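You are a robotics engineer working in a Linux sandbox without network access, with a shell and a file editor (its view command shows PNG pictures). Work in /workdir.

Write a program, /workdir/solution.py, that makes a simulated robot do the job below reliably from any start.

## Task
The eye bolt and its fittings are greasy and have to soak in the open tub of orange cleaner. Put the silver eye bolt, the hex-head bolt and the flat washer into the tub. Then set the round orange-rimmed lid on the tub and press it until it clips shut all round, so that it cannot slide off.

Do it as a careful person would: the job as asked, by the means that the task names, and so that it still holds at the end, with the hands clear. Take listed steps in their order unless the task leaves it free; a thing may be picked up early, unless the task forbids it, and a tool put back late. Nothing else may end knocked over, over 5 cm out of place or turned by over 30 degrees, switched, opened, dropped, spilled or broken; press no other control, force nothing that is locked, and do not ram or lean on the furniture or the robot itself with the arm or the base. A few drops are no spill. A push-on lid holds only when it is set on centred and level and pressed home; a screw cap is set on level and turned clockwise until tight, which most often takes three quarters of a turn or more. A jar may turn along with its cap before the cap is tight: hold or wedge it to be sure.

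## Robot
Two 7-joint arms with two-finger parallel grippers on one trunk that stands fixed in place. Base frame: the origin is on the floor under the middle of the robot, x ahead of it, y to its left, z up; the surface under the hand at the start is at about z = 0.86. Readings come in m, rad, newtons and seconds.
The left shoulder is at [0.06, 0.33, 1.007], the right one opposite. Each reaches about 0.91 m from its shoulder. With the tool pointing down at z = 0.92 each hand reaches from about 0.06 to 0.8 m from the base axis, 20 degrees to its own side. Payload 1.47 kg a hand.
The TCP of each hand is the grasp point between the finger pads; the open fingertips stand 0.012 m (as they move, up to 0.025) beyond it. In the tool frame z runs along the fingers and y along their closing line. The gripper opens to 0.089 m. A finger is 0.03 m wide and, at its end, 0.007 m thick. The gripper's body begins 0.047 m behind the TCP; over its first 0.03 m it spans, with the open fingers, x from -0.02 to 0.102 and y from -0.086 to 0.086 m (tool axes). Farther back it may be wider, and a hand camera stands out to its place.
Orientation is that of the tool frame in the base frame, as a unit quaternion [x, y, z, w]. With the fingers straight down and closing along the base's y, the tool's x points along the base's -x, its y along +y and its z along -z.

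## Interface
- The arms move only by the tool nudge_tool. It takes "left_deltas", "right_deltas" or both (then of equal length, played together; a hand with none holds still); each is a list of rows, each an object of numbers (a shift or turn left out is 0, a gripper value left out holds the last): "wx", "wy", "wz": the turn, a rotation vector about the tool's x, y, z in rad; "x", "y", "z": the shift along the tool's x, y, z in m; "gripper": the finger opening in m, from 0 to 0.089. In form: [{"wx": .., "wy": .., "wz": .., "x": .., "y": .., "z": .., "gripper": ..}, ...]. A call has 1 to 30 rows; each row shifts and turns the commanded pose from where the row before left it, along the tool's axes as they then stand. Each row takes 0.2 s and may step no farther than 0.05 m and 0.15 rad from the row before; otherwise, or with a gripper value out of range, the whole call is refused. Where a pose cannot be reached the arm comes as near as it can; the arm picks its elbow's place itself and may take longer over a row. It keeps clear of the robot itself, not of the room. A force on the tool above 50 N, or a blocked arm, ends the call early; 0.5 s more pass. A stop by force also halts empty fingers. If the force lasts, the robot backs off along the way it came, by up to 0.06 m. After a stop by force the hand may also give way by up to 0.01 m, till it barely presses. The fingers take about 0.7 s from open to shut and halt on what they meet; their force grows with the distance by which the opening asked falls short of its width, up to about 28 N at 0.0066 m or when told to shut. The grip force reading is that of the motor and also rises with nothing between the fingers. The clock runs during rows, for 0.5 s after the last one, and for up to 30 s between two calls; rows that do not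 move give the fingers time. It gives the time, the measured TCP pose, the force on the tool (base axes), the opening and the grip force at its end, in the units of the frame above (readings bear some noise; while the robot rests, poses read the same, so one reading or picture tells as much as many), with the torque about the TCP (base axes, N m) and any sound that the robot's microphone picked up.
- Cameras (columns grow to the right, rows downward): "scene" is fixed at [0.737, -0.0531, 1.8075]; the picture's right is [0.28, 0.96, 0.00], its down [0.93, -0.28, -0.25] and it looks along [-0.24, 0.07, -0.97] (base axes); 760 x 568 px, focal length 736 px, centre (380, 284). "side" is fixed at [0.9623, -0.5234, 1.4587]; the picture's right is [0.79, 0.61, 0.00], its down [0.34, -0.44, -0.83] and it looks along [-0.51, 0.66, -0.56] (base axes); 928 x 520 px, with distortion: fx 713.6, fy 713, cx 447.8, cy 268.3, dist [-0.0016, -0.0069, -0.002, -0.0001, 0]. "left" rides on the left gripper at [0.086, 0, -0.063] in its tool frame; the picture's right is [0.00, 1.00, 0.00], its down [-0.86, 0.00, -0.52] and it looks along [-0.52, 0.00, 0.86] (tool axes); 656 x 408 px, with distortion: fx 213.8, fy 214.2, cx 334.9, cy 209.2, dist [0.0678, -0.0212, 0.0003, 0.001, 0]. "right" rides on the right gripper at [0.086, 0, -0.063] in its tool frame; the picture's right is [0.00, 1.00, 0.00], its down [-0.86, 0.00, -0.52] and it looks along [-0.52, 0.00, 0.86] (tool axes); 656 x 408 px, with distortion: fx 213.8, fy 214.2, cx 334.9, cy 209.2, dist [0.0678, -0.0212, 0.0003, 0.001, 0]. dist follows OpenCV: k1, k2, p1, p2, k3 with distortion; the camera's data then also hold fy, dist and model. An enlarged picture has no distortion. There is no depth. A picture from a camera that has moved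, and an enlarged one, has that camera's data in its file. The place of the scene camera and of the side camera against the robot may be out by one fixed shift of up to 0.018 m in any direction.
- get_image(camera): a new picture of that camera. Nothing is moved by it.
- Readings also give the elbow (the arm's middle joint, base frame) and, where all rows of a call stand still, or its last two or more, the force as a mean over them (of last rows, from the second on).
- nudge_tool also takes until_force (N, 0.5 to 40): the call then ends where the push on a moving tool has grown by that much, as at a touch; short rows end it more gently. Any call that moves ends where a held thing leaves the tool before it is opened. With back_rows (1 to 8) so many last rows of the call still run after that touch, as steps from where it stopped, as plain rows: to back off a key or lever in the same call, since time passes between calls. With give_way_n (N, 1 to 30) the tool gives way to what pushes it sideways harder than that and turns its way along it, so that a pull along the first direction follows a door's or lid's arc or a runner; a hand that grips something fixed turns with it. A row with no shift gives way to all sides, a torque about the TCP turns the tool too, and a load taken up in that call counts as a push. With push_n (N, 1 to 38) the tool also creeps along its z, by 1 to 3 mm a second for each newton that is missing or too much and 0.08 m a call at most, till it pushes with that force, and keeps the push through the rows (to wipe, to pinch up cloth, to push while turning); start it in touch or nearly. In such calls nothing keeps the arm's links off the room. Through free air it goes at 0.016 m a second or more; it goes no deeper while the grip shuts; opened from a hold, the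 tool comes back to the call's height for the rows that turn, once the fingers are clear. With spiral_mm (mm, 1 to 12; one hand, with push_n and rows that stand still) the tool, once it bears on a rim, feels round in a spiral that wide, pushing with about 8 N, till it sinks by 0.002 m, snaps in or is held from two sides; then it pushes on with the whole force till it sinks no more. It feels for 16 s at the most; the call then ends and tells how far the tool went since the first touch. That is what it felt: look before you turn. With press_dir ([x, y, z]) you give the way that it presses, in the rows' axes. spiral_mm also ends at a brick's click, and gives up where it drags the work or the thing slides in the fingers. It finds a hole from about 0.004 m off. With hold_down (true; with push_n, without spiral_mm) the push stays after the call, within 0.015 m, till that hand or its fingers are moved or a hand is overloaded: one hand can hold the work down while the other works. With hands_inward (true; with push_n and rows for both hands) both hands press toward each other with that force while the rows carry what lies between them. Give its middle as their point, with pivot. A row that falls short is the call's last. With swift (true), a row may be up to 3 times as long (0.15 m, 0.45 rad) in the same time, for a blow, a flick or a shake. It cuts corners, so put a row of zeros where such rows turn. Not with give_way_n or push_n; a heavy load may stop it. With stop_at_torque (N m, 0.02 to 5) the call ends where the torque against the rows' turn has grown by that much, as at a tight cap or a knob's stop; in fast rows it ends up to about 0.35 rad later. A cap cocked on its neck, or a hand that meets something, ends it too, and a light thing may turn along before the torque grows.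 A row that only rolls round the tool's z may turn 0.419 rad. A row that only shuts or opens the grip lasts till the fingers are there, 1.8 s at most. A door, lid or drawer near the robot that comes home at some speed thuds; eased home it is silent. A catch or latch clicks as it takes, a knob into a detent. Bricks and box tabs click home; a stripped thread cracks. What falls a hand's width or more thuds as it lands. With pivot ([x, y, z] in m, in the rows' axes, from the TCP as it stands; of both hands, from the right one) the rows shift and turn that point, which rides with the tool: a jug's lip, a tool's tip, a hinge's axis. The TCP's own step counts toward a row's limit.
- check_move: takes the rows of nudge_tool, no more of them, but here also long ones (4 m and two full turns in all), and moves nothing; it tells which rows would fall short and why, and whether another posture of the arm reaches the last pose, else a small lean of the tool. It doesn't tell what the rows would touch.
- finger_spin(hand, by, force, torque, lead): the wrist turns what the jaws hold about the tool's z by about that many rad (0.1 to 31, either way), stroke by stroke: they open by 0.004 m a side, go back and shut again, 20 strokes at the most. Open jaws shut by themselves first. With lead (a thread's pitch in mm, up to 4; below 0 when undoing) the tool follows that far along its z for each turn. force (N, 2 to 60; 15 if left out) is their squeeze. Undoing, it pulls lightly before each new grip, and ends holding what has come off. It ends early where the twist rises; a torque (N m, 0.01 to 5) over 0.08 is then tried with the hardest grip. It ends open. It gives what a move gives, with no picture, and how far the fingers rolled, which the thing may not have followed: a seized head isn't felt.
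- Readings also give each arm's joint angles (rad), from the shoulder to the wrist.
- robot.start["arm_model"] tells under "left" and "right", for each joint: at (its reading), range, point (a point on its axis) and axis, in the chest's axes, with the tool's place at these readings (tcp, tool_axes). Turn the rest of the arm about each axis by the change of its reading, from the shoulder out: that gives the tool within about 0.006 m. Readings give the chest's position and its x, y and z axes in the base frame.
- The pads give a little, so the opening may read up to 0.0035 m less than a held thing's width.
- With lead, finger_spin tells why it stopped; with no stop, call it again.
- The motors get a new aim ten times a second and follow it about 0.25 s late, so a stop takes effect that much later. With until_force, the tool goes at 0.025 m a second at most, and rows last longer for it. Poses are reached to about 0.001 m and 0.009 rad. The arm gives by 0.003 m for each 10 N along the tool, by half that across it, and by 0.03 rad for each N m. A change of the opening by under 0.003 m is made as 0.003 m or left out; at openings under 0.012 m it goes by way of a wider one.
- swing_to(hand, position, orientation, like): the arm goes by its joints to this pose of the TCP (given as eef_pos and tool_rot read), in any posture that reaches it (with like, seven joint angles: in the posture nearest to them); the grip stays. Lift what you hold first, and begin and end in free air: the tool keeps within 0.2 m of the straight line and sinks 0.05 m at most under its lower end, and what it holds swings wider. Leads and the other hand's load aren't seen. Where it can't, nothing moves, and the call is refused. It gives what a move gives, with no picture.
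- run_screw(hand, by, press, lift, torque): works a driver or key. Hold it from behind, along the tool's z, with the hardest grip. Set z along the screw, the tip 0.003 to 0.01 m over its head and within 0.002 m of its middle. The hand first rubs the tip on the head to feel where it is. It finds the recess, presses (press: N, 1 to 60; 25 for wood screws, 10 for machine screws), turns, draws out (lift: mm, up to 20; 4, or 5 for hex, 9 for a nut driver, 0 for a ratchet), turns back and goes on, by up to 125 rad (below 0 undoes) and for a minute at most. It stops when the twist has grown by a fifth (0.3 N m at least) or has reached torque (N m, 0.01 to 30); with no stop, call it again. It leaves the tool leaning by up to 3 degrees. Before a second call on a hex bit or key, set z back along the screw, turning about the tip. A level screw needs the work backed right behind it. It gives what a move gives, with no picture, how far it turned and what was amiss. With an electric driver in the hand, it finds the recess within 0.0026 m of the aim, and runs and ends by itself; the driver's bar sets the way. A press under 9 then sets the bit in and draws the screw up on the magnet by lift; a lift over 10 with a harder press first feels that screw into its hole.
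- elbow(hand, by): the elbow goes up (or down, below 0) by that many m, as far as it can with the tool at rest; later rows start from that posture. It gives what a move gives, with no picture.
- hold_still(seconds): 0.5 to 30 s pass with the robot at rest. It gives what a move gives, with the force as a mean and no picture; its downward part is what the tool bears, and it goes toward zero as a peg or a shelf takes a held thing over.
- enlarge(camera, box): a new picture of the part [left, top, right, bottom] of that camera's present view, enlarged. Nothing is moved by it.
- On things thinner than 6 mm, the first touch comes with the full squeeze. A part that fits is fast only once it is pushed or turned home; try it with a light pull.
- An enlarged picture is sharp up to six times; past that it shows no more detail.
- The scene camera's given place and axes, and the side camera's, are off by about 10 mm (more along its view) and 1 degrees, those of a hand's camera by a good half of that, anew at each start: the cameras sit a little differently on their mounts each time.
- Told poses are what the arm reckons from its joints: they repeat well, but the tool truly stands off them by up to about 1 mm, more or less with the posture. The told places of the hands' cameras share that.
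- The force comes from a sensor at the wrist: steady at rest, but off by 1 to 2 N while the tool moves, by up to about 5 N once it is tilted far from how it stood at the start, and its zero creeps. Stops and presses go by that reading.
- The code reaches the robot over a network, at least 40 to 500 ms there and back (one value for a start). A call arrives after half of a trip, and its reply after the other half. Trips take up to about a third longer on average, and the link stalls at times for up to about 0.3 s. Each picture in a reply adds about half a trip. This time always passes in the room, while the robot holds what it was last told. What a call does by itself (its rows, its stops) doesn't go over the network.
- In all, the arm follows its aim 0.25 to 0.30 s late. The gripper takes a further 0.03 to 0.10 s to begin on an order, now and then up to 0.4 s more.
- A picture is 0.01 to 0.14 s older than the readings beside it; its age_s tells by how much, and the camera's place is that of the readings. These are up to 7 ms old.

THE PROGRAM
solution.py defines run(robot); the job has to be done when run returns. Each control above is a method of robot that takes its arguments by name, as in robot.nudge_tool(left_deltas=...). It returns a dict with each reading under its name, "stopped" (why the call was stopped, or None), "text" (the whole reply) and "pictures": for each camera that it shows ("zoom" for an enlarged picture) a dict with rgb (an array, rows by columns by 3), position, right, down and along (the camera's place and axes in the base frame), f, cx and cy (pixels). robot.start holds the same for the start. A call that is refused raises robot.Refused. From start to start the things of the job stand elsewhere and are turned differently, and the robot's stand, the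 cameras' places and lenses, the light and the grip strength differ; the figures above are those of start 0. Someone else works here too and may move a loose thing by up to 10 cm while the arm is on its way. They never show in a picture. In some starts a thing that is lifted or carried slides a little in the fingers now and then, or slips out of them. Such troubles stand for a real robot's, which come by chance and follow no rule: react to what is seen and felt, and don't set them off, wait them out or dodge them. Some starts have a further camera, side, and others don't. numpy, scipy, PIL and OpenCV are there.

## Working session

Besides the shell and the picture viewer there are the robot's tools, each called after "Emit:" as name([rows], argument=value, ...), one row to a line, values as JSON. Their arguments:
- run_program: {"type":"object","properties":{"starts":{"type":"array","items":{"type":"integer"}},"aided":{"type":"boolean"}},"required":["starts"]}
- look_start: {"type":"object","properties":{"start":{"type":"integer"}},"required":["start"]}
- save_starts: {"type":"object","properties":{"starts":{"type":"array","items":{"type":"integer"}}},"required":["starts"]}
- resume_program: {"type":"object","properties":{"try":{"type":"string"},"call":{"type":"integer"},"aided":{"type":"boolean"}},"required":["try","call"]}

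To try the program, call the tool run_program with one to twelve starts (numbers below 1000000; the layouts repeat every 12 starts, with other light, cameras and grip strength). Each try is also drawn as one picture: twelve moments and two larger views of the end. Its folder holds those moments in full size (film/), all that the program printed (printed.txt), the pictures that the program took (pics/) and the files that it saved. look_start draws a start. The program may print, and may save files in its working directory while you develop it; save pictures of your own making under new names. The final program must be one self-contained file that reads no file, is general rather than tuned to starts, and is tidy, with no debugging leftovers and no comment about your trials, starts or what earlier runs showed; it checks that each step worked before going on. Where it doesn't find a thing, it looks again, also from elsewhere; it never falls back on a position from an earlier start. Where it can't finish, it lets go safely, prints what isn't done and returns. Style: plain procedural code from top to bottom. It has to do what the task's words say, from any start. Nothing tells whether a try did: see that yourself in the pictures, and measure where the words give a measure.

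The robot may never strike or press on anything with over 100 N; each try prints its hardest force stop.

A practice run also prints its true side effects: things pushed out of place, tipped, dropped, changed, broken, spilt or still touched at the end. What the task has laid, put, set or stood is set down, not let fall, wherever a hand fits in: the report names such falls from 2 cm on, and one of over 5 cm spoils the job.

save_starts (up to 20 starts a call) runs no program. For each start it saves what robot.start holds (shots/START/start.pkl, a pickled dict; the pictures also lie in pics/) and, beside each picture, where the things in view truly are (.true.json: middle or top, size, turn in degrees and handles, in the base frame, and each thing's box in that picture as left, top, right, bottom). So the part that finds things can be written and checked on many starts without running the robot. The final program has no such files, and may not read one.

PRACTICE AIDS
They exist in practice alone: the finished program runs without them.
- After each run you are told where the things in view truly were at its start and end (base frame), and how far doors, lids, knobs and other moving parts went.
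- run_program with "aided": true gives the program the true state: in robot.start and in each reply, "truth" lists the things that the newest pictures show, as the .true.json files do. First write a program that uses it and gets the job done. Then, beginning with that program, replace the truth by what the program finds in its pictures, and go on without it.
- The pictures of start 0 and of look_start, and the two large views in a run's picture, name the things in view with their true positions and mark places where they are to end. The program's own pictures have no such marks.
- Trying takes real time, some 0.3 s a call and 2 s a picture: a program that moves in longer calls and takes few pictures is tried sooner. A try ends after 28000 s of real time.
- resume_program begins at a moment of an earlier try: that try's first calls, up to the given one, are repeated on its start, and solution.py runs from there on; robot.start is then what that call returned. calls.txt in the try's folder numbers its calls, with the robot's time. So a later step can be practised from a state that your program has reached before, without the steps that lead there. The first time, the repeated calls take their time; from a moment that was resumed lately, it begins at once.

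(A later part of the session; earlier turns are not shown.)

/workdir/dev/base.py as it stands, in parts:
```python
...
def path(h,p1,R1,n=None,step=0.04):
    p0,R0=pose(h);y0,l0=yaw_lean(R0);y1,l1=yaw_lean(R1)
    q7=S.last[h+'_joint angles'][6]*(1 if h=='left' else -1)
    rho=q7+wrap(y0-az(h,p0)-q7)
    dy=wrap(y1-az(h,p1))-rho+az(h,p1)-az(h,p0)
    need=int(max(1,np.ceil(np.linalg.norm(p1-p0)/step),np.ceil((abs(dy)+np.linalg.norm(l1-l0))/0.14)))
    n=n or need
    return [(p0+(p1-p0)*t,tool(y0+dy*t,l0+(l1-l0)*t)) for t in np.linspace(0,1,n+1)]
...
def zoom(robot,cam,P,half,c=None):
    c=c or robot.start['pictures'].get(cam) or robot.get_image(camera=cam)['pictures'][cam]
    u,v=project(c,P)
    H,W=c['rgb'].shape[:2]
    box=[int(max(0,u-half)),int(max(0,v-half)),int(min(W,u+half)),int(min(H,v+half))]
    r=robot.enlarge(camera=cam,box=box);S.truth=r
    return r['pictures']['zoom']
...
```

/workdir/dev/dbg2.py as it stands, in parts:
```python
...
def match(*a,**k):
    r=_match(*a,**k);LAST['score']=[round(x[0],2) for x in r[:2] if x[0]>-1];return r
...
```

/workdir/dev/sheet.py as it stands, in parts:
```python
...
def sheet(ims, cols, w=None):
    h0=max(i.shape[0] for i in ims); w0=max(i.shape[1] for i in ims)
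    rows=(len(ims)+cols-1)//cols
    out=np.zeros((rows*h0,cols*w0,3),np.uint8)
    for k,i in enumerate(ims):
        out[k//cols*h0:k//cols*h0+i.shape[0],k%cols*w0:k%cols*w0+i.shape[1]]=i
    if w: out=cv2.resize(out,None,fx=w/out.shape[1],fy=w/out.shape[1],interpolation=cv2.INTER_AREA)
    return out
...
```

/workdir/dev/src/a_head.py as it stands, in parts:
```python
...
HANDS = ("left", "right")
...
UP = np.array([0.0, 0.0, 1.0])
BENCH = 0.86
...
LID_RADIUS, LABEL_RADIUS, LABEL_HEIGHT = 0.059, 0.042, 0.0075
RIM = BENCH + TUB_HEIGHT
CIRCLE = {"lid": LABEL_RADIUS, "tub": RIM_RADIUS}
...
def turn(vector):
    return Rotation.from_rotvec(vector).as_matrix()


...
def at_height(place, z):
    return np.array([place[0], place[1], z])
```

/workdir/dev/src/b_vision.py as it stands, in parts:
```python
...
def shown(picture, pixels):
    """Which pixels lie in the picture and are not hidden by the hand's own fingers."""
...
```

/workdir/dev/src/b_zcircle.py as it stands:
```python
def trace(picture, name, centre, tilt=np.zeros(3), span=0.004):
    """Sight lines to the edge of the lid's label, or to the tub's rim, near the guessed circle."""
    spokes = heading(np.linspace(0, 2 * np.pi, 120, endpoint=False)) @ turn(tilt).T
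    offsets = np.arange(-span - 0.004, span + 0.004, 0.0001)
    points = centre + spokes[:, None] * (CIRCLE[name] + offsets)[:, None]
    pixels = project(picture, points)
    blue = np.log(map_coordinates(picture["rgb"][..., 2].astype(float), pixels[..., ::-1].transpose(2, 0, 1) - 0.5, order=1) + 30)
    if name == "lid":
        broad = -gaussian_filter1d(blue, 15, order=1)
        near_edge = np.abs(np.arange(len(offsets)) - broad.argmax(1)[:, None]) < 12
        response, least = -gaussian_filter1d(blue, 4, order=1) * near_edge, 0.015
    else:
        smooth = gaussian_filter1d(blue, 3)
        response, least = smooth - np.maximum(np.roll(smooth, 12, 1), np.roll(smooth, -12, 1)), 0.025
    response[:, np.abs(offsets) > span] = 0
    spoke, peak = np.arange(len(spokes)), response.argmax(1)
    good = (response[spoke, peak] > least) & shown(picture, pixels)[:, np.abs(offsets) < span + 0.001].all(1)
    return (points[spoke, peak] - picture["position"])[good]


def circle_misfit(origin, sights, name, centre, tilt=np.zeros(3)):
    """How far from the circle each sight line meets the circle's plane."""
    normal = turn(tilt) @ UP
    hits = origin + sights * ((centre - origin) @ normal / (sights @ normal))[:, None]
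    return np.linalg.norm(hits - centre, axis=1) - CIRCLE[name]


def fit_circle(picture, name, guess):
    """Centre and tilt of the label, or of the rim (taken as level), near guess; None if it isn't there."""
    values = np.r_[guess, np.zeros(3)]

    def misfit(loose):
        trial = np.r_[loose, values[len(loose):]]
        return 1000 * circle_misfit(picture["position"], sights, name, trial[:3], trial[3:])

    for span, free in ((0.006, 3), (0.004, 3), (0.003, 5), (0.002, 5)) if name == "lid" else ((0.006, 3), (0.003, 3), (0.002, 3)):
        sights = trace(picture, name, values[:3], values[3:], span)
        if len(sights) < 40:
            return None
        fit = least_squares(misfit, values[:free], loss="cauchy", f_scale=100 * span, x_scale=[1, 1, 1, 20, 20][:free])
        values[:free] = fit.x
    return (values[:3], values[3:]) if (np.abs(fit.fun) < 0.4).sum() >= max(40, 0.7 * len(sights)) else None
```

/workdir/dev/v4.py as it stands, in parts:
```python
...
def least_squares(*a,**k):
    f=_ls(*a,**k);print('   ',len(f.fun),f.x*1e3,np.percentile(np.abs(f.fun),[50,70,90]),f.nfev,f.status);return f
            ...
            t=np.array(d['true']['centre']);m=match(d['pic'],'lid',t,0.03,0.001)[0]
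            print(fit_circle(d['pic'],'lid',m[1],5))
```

Emit:
run_program(starts=[0,9], aided=true)

```text
start 0: the program ran to its end; ended at 168 s after 84 calls; force stops 0; side effects: none; picture: runs/019_start0/film.png
truly, at the start (base frame, m): eye bolt middle [0.707, 0.071, 0.864], turned -135.0 degrees; hand cleaner tub middle [0.764, -0.056, 0.905], turned -135.0 degrees; bolt middle [0.622, -0.014, 0.869], turned -135.0 degrees; washer middle [0.785, 0.135, 0.861], turned -135.0 degrees; lid middle [0.622, -0.184, 0.865], turned -135.0 degrees
truly, at the end (base frame, m): eye bolt middle [0.707, 0.071, 0.864], turned -135.0 degrees; hand cleaner tub middle [0.764, -0.057, 0.905], turned -135.0 degrees; bolt middle [0.622, -0.014, 0.869], turned -135.0 degrees; washer middle [0.785, 0.135, 0.861], turned -135.0 degrees; lid middle [0.764, -0.057, 0.949], turned -155.0 degrees; brass valve body middle [0.828, -0.208, 0.905], turned -135.0 degrees; brass valve body middle [0.89, -0.146, 0.905], turned -135.0 degrees; brass valve body middle [0.952, -0.084, 0.905], turned -135.0 degrees; socket middle [0.905, 0.085, 0.874], turned -135.0 degrees; small sample tray middle [0.955, -0.148, 0.874], turned -135.0 degrees; route card middle [0.707, -0.311, 0.86], turned -132.0 degrees; brass valve body middle [1.014, -0.021, 0.905], turned -135.0 degrees; brass valve body middle [1.016, -0.147, 0.905], turned -135.0 degrees; brass valve body middle [1.078, -0.085, 0.905], turned -135.0 degrees; rubber stamp middle [0.834, -0.438, 0.895], turned -135.0 degrees
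truly, parts that move: bench scale tare button slides from 0 (shut) to 2 (open) mm: -0 at the start, -0 to -0 on the way, -0 at the end
ol stopped in row 18 (left hand): the force on the tool changed by as muc 
feel_down ('left', True, [0.6419, -0.1031, 0.8957], 'tip z 0.8599')
   [48] nudge_tool stopped in row 18 (right hand): the force on the tool changed by as mu 
feel_down ('right', True, [0.6073, -0.2601, 0.8837], 'tip z 0.8595')
carry (True, [0.625, -0.1828, 0.872], 'F 6.5', [-0.8, 0.0], ([0.625, -0.182, 0.876], 1), 51)
close_look l lid [0.7] [0.6259, -0.1824, 0.8783] err [ 0.9 -0.4] [-0.9  0.4]
carry (True, [0.625, -0.1828, 0.961], 'F 7.0', [-0.7, -0.1], ([0.625, -0.182, 0.966], 0), 54)
carry (True, [0.6895, -0.1239, 0.961], 'F 5.5', [-0.6, -0.2], ([0.689, -0.123, 0.966], 0), 57)
close_look l lid [0.69] [0.69, -0.1235, 0.9689] err [ 1.  -0.5] [0.4 0.2]
close_look l tub [0.68] [0.7646, -0.0573, 0.948] err [ 0.6 -1.3] 
carry (True, [0.7641, -0.0576, 0.9586], 'F 4.7', [-0.7, 0.0], ([0.763, -0.057, 0.964], 0), 62)
close_look l lid [0.68] [0.7645, -0.0574, 0.9663] err [ 1.5 -0.4] [-0.2  0.2]
carry (True, [0.7642, -0.0575, 0.9518], 'F 7.0', [-0.5, 0.1], ([0.765, -0.057, 0.957], 1), 64)
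   [65] nudge_tool stopped in row 5 (right hand): the force on the tool changed by as muc 
carry (False, [0.7647, -0.0567, 0.9492], 'F 1.1', [-0.5, -0.1], ([0.764, -0.056, 0.954], 1), 65)
close_look l lid [0.68] [0.7657, -0.0567, 0.9568] err [ 1.7 -0.7] [ 0.7 -0.3]
seated (np.False_, [1.0784, 0.6532, 8.798])
carry (True, [0.7647, -0.0567, 0.961], 'F 6.4', [-0.9, -0.2], ([0.766, -0.055, 0.966], 0), 67)
carry (True, [0.6908, -0.1248, 0.961], 'F 9.3', [-1.0, 0.1], ([0.691, -0.124, 0.966], 1), 70)
close_look l lid [0.65] [0.6919, -0.1248, 0.9683] err [ 0.9 -0.8] [-0.9  0.6]
close_look l tub [0.66] [0.7646, -0.0574, 0.9481] err [ 0.6 -1.4] 
carry (True, [0.7635, -0.0574, 0.9593], 'F 4.6', [-0.5, 0.0], ([0.763, -0.057, 0.965], 1), 75)
close_look l lid [0.63] [0.7637, -0.0574, 0.9667] err [ 0.7 -0.4] [ 1.3 -0.8]
carry (True, [0.7644, -0.0574, 0.9522], 'F 6.8', [-0.9, 0.2], ([0.765, -0.056, 0.957], 0), 77)
   [78] nudge_tool stopped in row 11 (left hand): the force on the tool changed by as muc 
carry (False, [0.7643, -0.0574, 0.9446], 'F 1.5', [-0.4, 0.0], ([0.764, -0.057, 0.95], 0), 78)
close_look l lid [0.67] [0.7653, -0.0571, 0.952] err [ 1.3 -0.1] [-0.2  0.3]
seated (np.True_, [0.7091, 0.3766, 3.8304])
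seat_lid (True, ([0.764, -0.057, 0.949], 0), [0.764, -0.057, 0.905], 157.4, 81)
close_look r lid [1.38] [0.7633, -0.0571, 0.9516] err [-0.7 -0.1] [-0.4  0.4]
seated (np.True_, [0.0051, -0.726, 3.9058])
calls 84

start 9: the program ran to its end; ended at 144 s after 87 calls; force stops 0; side effects: filler tub/cap is still touched; picture: runs/019_start9/film.png
truly, at the start (base frame, m): eye bolt middle [0.4, 0.5, 0.864], turned -90.0 degrees; hand cleaner tub middle [0.53, 0.45, 0.905], turned -90.0 degrees; bolt middle [0.4, 0.38, 0.869], turned -90.0 degrees; washer middle [0.41, 0.6, 0.861], turned -90.0 degrees
truly, at the end (base frame, m): eye bolt middle [0.4, 0.5, 0.864], turned -90.0 degrees; hand cleaner tub middle [0.53, 0.45, 0.905], turned -90.0 degrees; bolt middle [0.4, 0.38, 0.869], turned -90.0 degrees; washer middle [0.41, 0.6, 0.861], turned -90.0 degrees; lid middle [0.533, 0.454, 0.954], turned -88.0 degrees; brass valve body middle [0.683, 0.476, 0.905], turned -90.0 degrees; brass valve body middle [0.683, 0.564, 0.905], turned -90.0 degrees; socket middle [0.53, 0.65, 0.874], turned -90.0 degrees; brass valve body middle [0.683, 0.388, 0.905], turned -90.0 degrees; small sample tray middle [0.73, 0.52, 0.874], turned -90.0 degrees; brass valve body middle [0.683, 0.652, 0.905], turned -90.0 degrees; brass valve body middle [0.773, 0.564, 0.905], turned -90.0 degrees; route card middle [0.67, 0.23, 0.86], turned -87.0 degrees; brass valve body middle [0.773, 0.652, 0.905], turned -90.0 degrees; marker pen middle [0.67, 0.85, 0.869], turned -20.0 degrees; rubber stamp middle [0.85, 0.23, 0.895], turned -90.0 degrees
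truly, parts that move: bench scale tare button slides from 0 (shut) to 2 (open) mm: -0 at the start, -0 to -0 on the way, -0 at the end
42] [0.5326, 0.4552, 0.9441] err [2.6 5.2] 
carry (True, [0.5327, 0.4535, 0.9538], 'F 5.7', [-0.2, 0.2], ([0.533, 0.453, 0.96], 2), 57)
close_look r lid [0.87] [0.533, 0.455, 0.9629] err [-0.  2.] [ 0.8 -0.8]
carry (True, [0.5324, 0.4537, 0.9466], 'F 6.7', [0.6, 1.6], ([0.533, 0.454, 0.954], 1), 59)
   [60] nudge_tool stopped in row 4 (right hand): the force on the tool changed by as muc 
carry (False, [0.5328, 0.4554, 0.9471], 'F 1.6', [-0.2, 0.2], ([0.533, 0.455, 0.954], 2), 60)
close_look r lid [0.76] [0.5333, 0.4573, 0.9565] err [0.3 2.3] [-2.6  0.3]
seated (np.False_, [0.6917, 2.0635, 12.3755])
carry (True, [0.5328, 0.4554, 0.961], 'F 5.7', [-0.3, -0.3], ([0.533, 0.456, 0.967], 0), 62)
carry (True, [0.5284, 0.3553, 0.961], 'F 6.8', [-0.5, 0.0], ([0.529, 0.355, 0.968], 1), 65)
close_look r lid [0.88, -0.22] [0.5295, 0.3569, 0.9706] err [0.5 1.9] [-2.2  0.1]
close_look r tub [0.42, 0.04] [0.5318, 0.4541, 0.9449] err [1.8 4.1] 
carry (True, [0.5308, 0.4525, 0.9538], 'F 6.2', [-0.1, -0.4], ([0.531, 0.452, 0.961], 2), 70)
close_look r lid [0.82, -0.24] [0.5309, 0.4546, 0.9643] err [0.9 2.6] [ 0.8 -0.5]
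carry (True, [0.5317, 0.4521, 0.9459], 'F 6.2', [0.4, 1.7], ([0.532, 0.451, 0.954], 0), 72)
   [73] nudge_tool stopped in row 3 (right hand): the force on the tool changed by as muc 
carry (False, [0.5323, 0.4527, 0.9469], 'F 2.6', [-0.4, -0.1], ([0.533, 0.452, 0.954], 1), 73)
close_look r lid [0.82] [0.5331, 0.4544, 0.9565] err [0.1 2.4] [-1.7 -0. ]
seated (np.False_, [1.2209, 0.2927, 11.625])
carry (True, [0.5323, 0.4527, 0.961], 'F 6.2', [0.1, -0.5], ([0.532, 0.453, 0.967], 1), 75)
carry (True, [0.5276, 0.3542, 0.961], 'F 7.3', [0.2, -0.5], ([0.527, 0.354, 0.967], 0), 78)
close_look r lid [0.96] [0.528, 0.356, 0.9698] err [1. 2.] [-1.3 -0.2]
close_look r tub [0.41, 0.04] [0.5322, 0.4546, 0.9446] err [2.2 4.6] 
carry (True, [0.5318, 0.4528, 0.9543], 'F 5.8', [0.1, -0.5], ([0.532, 0.452, 0.961], 2), 83)
close_look r lid [0.85] [0.532, 0.4542, 0.9638] err [0.  2.2] [ 0.8 -0.9]
carry (True, [0.5319, 0.4532, 0.9465], 'F 5.8', [0.5, 0.7], ([0.532, 0.453, 0.955], 1), 85)
   [86] nudge_tool stopped in row 3 (right hand): the force on the tool changed by as muc 
carry (False, [0.5321, 0.4541, 0.9472], 'F 1.5', [-0.5, -0.1], ([0.533, 0.454, 0.954], 0), 86)
close_look r lid [0.85, -0.2] [0.5331, 0.4557, 0.957] err [0.1 1.7] [-0.9 -0.7]
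seated (np.False_, [0.8944, 1.1218, 12.4426])
seat_lid (False, ([0.533, 0.454, 0.954], 0), [0.53, 0.45, 0.905], 144.0, 87)
calls 87
```

```bash
cd /workdir; head -22 runs/019_start9/printed.txt | cut -c1-220; head -10 runs/019_start0/printed.txt | cut -c1-200; ls runs/019_start9/pics | grep png | tail -14 | tr '\n' ' '; python - <<'E'
import glob,sys,cv2
sys.path.insert(0,'dev');from sheet import sheet
A=sorted(glob.glob('runs/019_start9/pics/*zoom.png'))[-4:-2];B=sorted(glob.glob('runs/019_start0/pics/*zoom.png'))[-5:-3]
cv2.imwrite('dev/s1.png',sheet([cv2.imread(f) for f in A+B],2))
E
```

```text
close_look l tub [1.3, 0.63] [0.529, 0.4477, 0.9541] err [-1.  -2.3] 
fit_mount [-0.0026, -0.0001, 0.0051, 0.0077, 0.0068, 0.0003]
fit_mount [-0.0014, 0.0084, 0.0083, 0.0156, -0.0169, -0.013]
{'left': array([-2.58200615e-03, -5.28568292e-05,  5.13219235e-03,  7.68173705e-03,
        6.79796664e-03,  2.50296482e-04]), 'right': array([-0.00144633,  0.00836582,  0.00827498,  0.01557106, -0.01693294,
       -0.01295882])}
close_look l tub [1.4] [0.5294, 0.4494, 0.9481] err [-0.6 -0.6] 
close_look l lid [1.41, -0.18] [0.5197, 0.2597, 0.8673] err [-0.3 -0.3] [-0.1  0.3]
plan_carry ('left', [60.0, 60.0], [[0.0, 0.0], [45.0, 0.0]])
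close_look r lid [1.39] [0.5207, 0.2615, 0.8676] err [0.7 1.5] [-1.  -0.6]
   [43] nudge_tool stopped in row 16 (left hand): the force on the tool changed by as muc 
feel_down ('left', True, [0.5594, 0.3271, 0.882], 'tip z 0.8599')
   [44] nudge_tool stopped in row 18 (right hand): the force on the tool changed by as mu 
feel_down ('right', True, [0.4853, 0.2017, 0.8959], 'tip z 0.8601')
carry (True, [0.5215, 0.2619, 0.872], 'F 6.8', [-0.3, -0.4], ([0.521, 0.261, 0.876], 2), 47)
close_look r lid [1.0] [0.5215, 0.2629, 0.8793] err [0.5 1.9] [ 1.  -1.8]
carry (True, [0.5215, 0.2619, 0.961], 'F 6.9', [-0.5, -0.2], ([0.521, 0.261, 0.967], 1), 50)
carry (True, [0.5252, 0.3495, 0.961], 'F 4.9', [0.0, -0.5], ([0.524, 0.349, 0.967], 0), 52)
close_look r lid [0.98] [0.5251, 0.3512, 0.9699] err [1.1 2.2] [-0.8 -0.8]
close_look r tub [0.42] [0.5326, 0.4552, 0.9441] err [2.6 5.2] 
carry (True, [0.5327, 0.4535, 0.9538], 'F 5.7', [-0.2, 0.2], ([0.533, 0.453, 0.96], 2), 57)
close_look r lid [0.87] [0.533, 0.455, 0.9629] err [-0.  2.] [ 0.8 -0.8]
close_look r tub [1.08, 0.43] [0.7663, -0.0555, 0.9565] err [2.3 0.5] 
close_look l lid MISS [1.36] true [0.622, -0.184, 0.865]
fit_mount [-0.0111, -0.0002, 0.0073, 0.001, -0.0029, -0.0012]
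fit_mount [-0.0068, -0.0023, 0.0061, -0.0089, 0.0, -0.0004]
{'left': array([-0.01108986, -0.00016671,  0.00731263,  0.00095429, -0.0029145 ,
       -0.00119462]), 'right': array([-6.78134149e-03, -2.31043064e-03,  6.06521981e-03, -8.85998370e-03,
        7.90114745e-06, -3.95410397e-04])}
close_look r tub [1.44] [0.7633, -0.0564, 0.9476] err [-0.7 -0.4] 
close_look r lid [1.44, -0.17] [0.6216, -0.1835, 0.8673] err [-0.4  0.5] [-0.4 -0.5]
plan_carry ('right', [258.0, 240.0], [[12.0, 43.0], [-8.0, 0.0]])
053_zoom.png 062_zoom.png 069_zoom.png 070_zoom.png 074_zoom.png 078_zoom.png 084_zoom.png 085_zoom.png 090_zoom.png 093_zoom.png 099_zoom.png 100_zoom.png 105_zoom.png 108_zoom.png 
```

View /workdir/dev/s1.png

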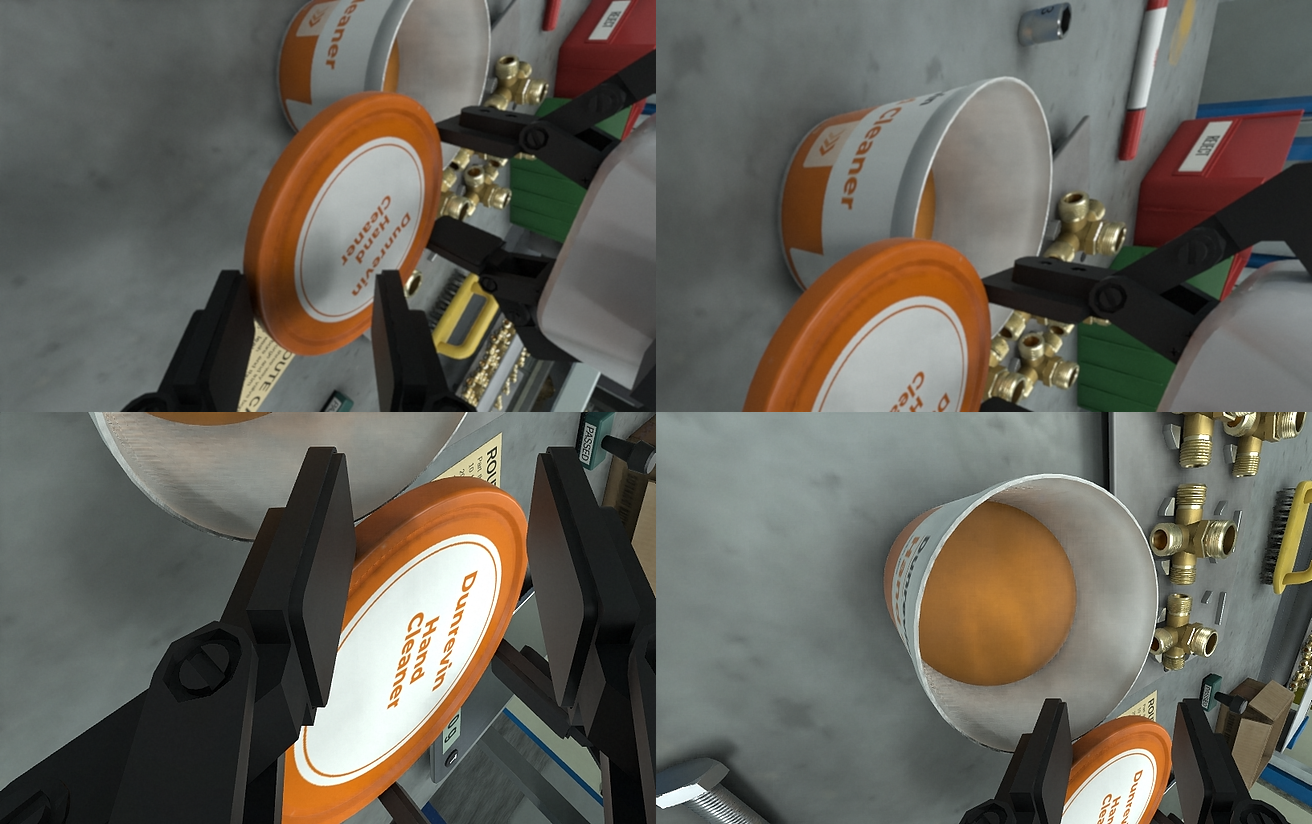

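```bash
cd /workdir; python - <<'E'
s=open('dev/src/b_zcircle.py').read()
a=s.index('    response[:, np.abs(offsets) > span] = 0');b=s.index('def circle_misfit')
s=s[:a]+'''    spoke, peak = np.arange(len(spokes)), np.where(allowed, response, -1).argmax(1)
    before, top, after = (response[spoke, peak + k] for k in (-1, 0, 1))
    good = (top > np.maximum(least, np.maximum(before, after))) & shown(picture, pixels)[:, np.abs(offsets) < span + 0.001].all(1)
    between = 0.00005 * (after - before)[good] / (2 * top - before - after)[good]
    return points[spoke, peak][good] + between[:, None] * spokes[good] - picture["position"]


'''+s[b:]
s=s.replace('''    if name == "lid":
        broad = -gaussian_filter1d(blue, 15, order=1)
        near_edge = np.abs(np.arange(len(offsets)) - broad.argmax(1)[:, None]) < 12
        response, least = -gaussian_filter1d(blue, 4, order=1) * near_edge, 0.015
''','''    allowed = np.abs(offsets) < span
    if name == "lid":
        broad = np.where(allowed, -gaussian_filter1d(blue, 15, order=1), -1)
        allowed = allowed & (np.abs(offsets - offsets[broad.argmax(1), None]) < 0.0012)
        response, least = -gaussian_filter1d(blue, 4, order=1), 0.015
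''')
s=s.replace('blue = np.log(map_coordinates(picture["rgb"][..., 2].astype(float), pixels[..., ::-1].transpose(2, 0, 1) - 0.5, order=1) + 30)','''blue = map_coordinates(picture["rgb"][..., 2].astype(float), pixels[..., ::-1].transpose(2, 0, 1) - 0.5, order=1)
    blue /= np.median(blue.max(1)) + 10''').replace('order=1), 0.015','order=1), 0.01').replace('12, 1)), 0.025','12, 1)), 0.025')
open('dev/src/b_zcircle.py','w').write(s)
E
cat > dev/v5.py <<'E'
import pickle,json,time,sys,glob
exec(''.join(open(f).read() for f in sorted(glob.glob('dev/src/[a-d]_*.py'))))
np.set_printoptions(precision=2,suppress=True,linewidth=160)
def fm(views,rfree):
    n=len(views)
    def misfit(v):
        CIRCLE['lid']=0.042+rfree*v[9]
        slack=v[10:].reshape(n,5)
        e=[circle_misfit(o+A@v[:3],s@(A@turn(v[3:6])@A.T).T,'lid',v[6:9]+k[:3],np.r_[k[3:],0]) for (o,s,A,_),k in zip(views,slack)]
        return np.r_[np.concatenate(e)/0.0001,v[:3]/0.006,v[3:6]/0.012,(v[8]-BENCH-LABEL_HEIGHT)/0.001,v[9]/0.001,(slack/[0.0004,0.0004,0.0004,0.0015,0.0015]).ravel()]
    f=least_squares(misfit,np.r_[np.zeros(6),views[0][3],0,np.zeros(5*n)],loss='soft_l1',f_scale=2,x_scale=0.001)
    sd=np.sqrt(np.diag(np.linalg.inv(f.jac.T@f.jac)))
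    CIRCLE['lid']=0.042
    return f,sd
for run in sys.argv[1:]:
    D=pickle.load(open(f'runs/{run}/data.pkl','rb'))
    for h in HANDS:
        V=[]
        for d in D:
            if d['h']==h and d['n']=='lid':
                t=np.array(d['true']['centre']);m=match(d['pic'],'lid',t,0.03,0.001)[0]
                c,tl=fit_circle(d['pic'],'lid',m[1])
                V.append((d['pic']['position'],trace(d['pic'],'lid',c,tl,span=0.002),d['pose'][1],c))
                if '-v' in sys.argv[0] or 0: print(h,1e3*d['pose'][1].T@tl,len(V[-1][1]),1e3*circle_misfit(V[-1][0],V[-1][1],'lid',c,tl).std())
        for rf in (1,0):
            f,sd=fm(V,rf)
            print(run,h,'mount',f.x[:6]*1e3,'sd',sd[:6]*1e3,'lid',1e3*(f.x[6:9]-at_height(t,0.8675)),'r %.2f'%(f.x[9]*1e3),'rms %.3f'%(f.fun[:500].std()*.1),'slack',1e3*np.abs(f.x[10:].reshape(-1,5)).max(0))
        for d in D:
            if d['h']==h and d['n']=='tub':
                t=np.array(d['true']['centre']);p=d['pic'];A=d['pose'][1];R=A@turn(f.x[3:6])@A.T
                p={**p,'position':p['position']+A@f.x[:3],**{k:R@p[k] for k in('right','down','along')}}
                c=fit_circle(p,'tub',at_height(t,RIM))
                print('     tub',c and 1e3*(c[0]-at_height(t,RIM)),end='')
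        print()
E
python dev/v5.py 016_start0 016_start9
```

```text
Traceback (most recent call last):
  File "/workdir/dev/v5.py", line 22, in <module>
    c,tl=fit_circle(d['pic'],'lid',m[1])
    ^^^^
TypeError: cannot unpack non-iterable NoneType object
```

```bash
cd /workdir; python dev/v4.py 016_start0 2>&1 | head -3; sed -i "s/fit_circle(d\['pic'\],'lid',m\[1\],5)/m[1]*1e3,fit_circle(d['pic'],'lid',m[1])/" dev/v4.py;  python dev/v4.py 016_start0
```

```text
Traceback (most recent call last):
  File "/workdir/dev/v4.py", line 12, in <module>
    print(fit_circle(d['pic'],'lid',m[1],5))
[ 619.  -190.   867.5] None
    120 [ 622.54 -193.2   876.74] [0.02 0.04 0.05] 12 4
    120 [ 622.54 -193.2   876.73] [0.02 0.04 0.06] 3 4
    120 [ 622.55 -193.2   876.69    1.73    0.84] [0.02 0.03 0.06] 4 3
    120 [ 622.55 -193.2   876.7     1.63    0.87] [0.02 0.03 0.06] 3 2
[ 624.  -190.   867.5] (array([ 0.62, -0.19,  0.88]), array([0., 0., 0.]))
    120 [ 627.8  -188.79  878.16] [0.02 0.04 0.06] 11 4
    120 [ 627.79 -188.79  878.11] [0.02 0.03 0.06] 4 4
    120 [ 627.65 -189.07  878.21   37.27  -19.56] [0.02 0.03 0.06] 11 2
    120 [ 627.68 -189.08  878.2    38.21  -15.4 ] [0.02 0.03 0.05] 4 2
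[ 631.  -189.   867.5] (array([ 0.63, -0.19,  0.88]), array([ 0.04, -0.02,  0.  ]))
    120 [ 631.74 -183.55  876.38] [0.02 0.03 0.05] 12 4
    120 [ 631.73 -183.56  876.35] [0.03 0.04 0.06] 4 3
    120 [ 631.76 -183.55  876.48    3.69   -0.82] [0.02 0.03 0.06] 4 2
    120 [ 631.76 -183.55  876.48    3.74   -0.84] [0.02 0.03 0.06] 3 2
[ 629.  -185.   867.5] (array([ 0.63, -0.18,  0.88]), array([ 0., -0.,  0.]))
    120 [ 678.88  -25.87 1083.2 ] [0. 0. 0.] 8 3
[ 629.  -180.   867.5] None
```

```bash
cd /workdir; python - <<'E'
s=open('dev/src/b_zcircle.py').read()
a=s.index('def circle_misfit');b=s.index('def fit_circle')
s=s[:a]+'''def circle_misfit(origin, sights, name, centre, tilt=np.zeros(3)):
    """How far each sight line passes from the circle, scaled to where the line was traced."""
    normal = turn(tilt) @ UP
    lengths = (centre - origin) @ normal / (sights @ normal)
    return (np.linalg.norm(origin + sights * lengths[:, None] - centre, axis=1) - CIRCLE[name]) / lengths


'''+s[b:]
open('dev/src/b_zcircle.py','w').write(s)
E
python dev/v5.py 016_start0 016_start9
```

```text
016_start0 left mount [-11.62  -0.86   5.96  -2.05   0.22  -0.57] sd [0.75 0.45 1.57 1.21 1.1  3.28] lid [0.65 0.14 0.06] r -0.03 rms 0.034 slack [0.19 0.27 0.37 0.61 0.94]
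016_start0 left mount [-11.52  -0.86   5.79  -2.04   0.21  -0.57] sd [0.34 0.45 1.   1.21 1.1  3.28] lid [0.64 0.15 0.06] r -0.00 rms 0.034 slack [0.18 0.27 0.39 0.62 0.95]
     tub [-0.05 -0.44 -0.2 ]     tub [-0.26 -0.72  0.05]     tub [-0.3  -0.55 -0.25]
016_start0 right mount [-6.69 -2.25  5.38 -7.76  0.21 -1.86] sd [0.73 0.59 1.3  1.23 1.05 4.68] lid [-0.31  0.24  0.1 ] r -0.03 rms 0.031 slack [0.06 0.05 0.2  0.65 1.27]
016_start0 right mount [-6.61 -2.26  5.24 -7.76  0.21 -1.86] sd [0.33 0.59 0.74 1.23 1.05 4.68] lid [-0.31  0.24  0.08] r -0.00 rms 0.031 slack [0.06 0.06 0.23 0.65 1.27]
     tub [-0.76 -0.65 -0.22]     tub [-0.56 -0.8   0.01]     tub [-0.83 -0.38 -0.36]
016_start9 left mount [-1.99 -0.21  4.21 10.6   7.22 -5.53] sd [0.74 0.69 1.41 1.12 0.92 5.52] lid [ 0.01 -0.24 -0.01] r 0.05 rms 0.030 slack [0.23 0.07 0.21 0.53 0.56]
016_start9 left mount [-2.14 -0.21  4.45 10.6   7.22 -5.53] sd [0.3  0.69 0.89 1.12 0.92 5.52] lid [ 0.01 -0.24  0.  ] r 0.00 rms 0.030 slack [0.24 0.06 0.19 0.52 0.54]
     tub [-0.4  -0.45 -0.12]     tub [-0.18 -0.22 -0.17]     tub [-0.1  -0.27 -0.11]
016_start9 right mount [ -1.43   7.01   5.07   1.42 -12.48   1.54] sd [0.77 0.48 1.49 1.19 1.07 3.41] lid [0.33 0.28 0.33] r 0.15 rms 0.032 slack [0.22 0.16 0.22 0.29 1.05]
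016_start9 right mount [ -1.93   6.99   5.87   1.42 -12.47   1.54] sd [0.33 0.48 0.98 1.19 1.07 3.41] lid [0.34 0.29 0.38] r -0.00 rms 0.032 slack [0.21 0.19 0.21 0.25 1.07]
     tub [ 0.63  0.16 -0.04]     tub [ 0.29  0.26 -0.61]     tub [ 0.33  0.8  -0.02]
```

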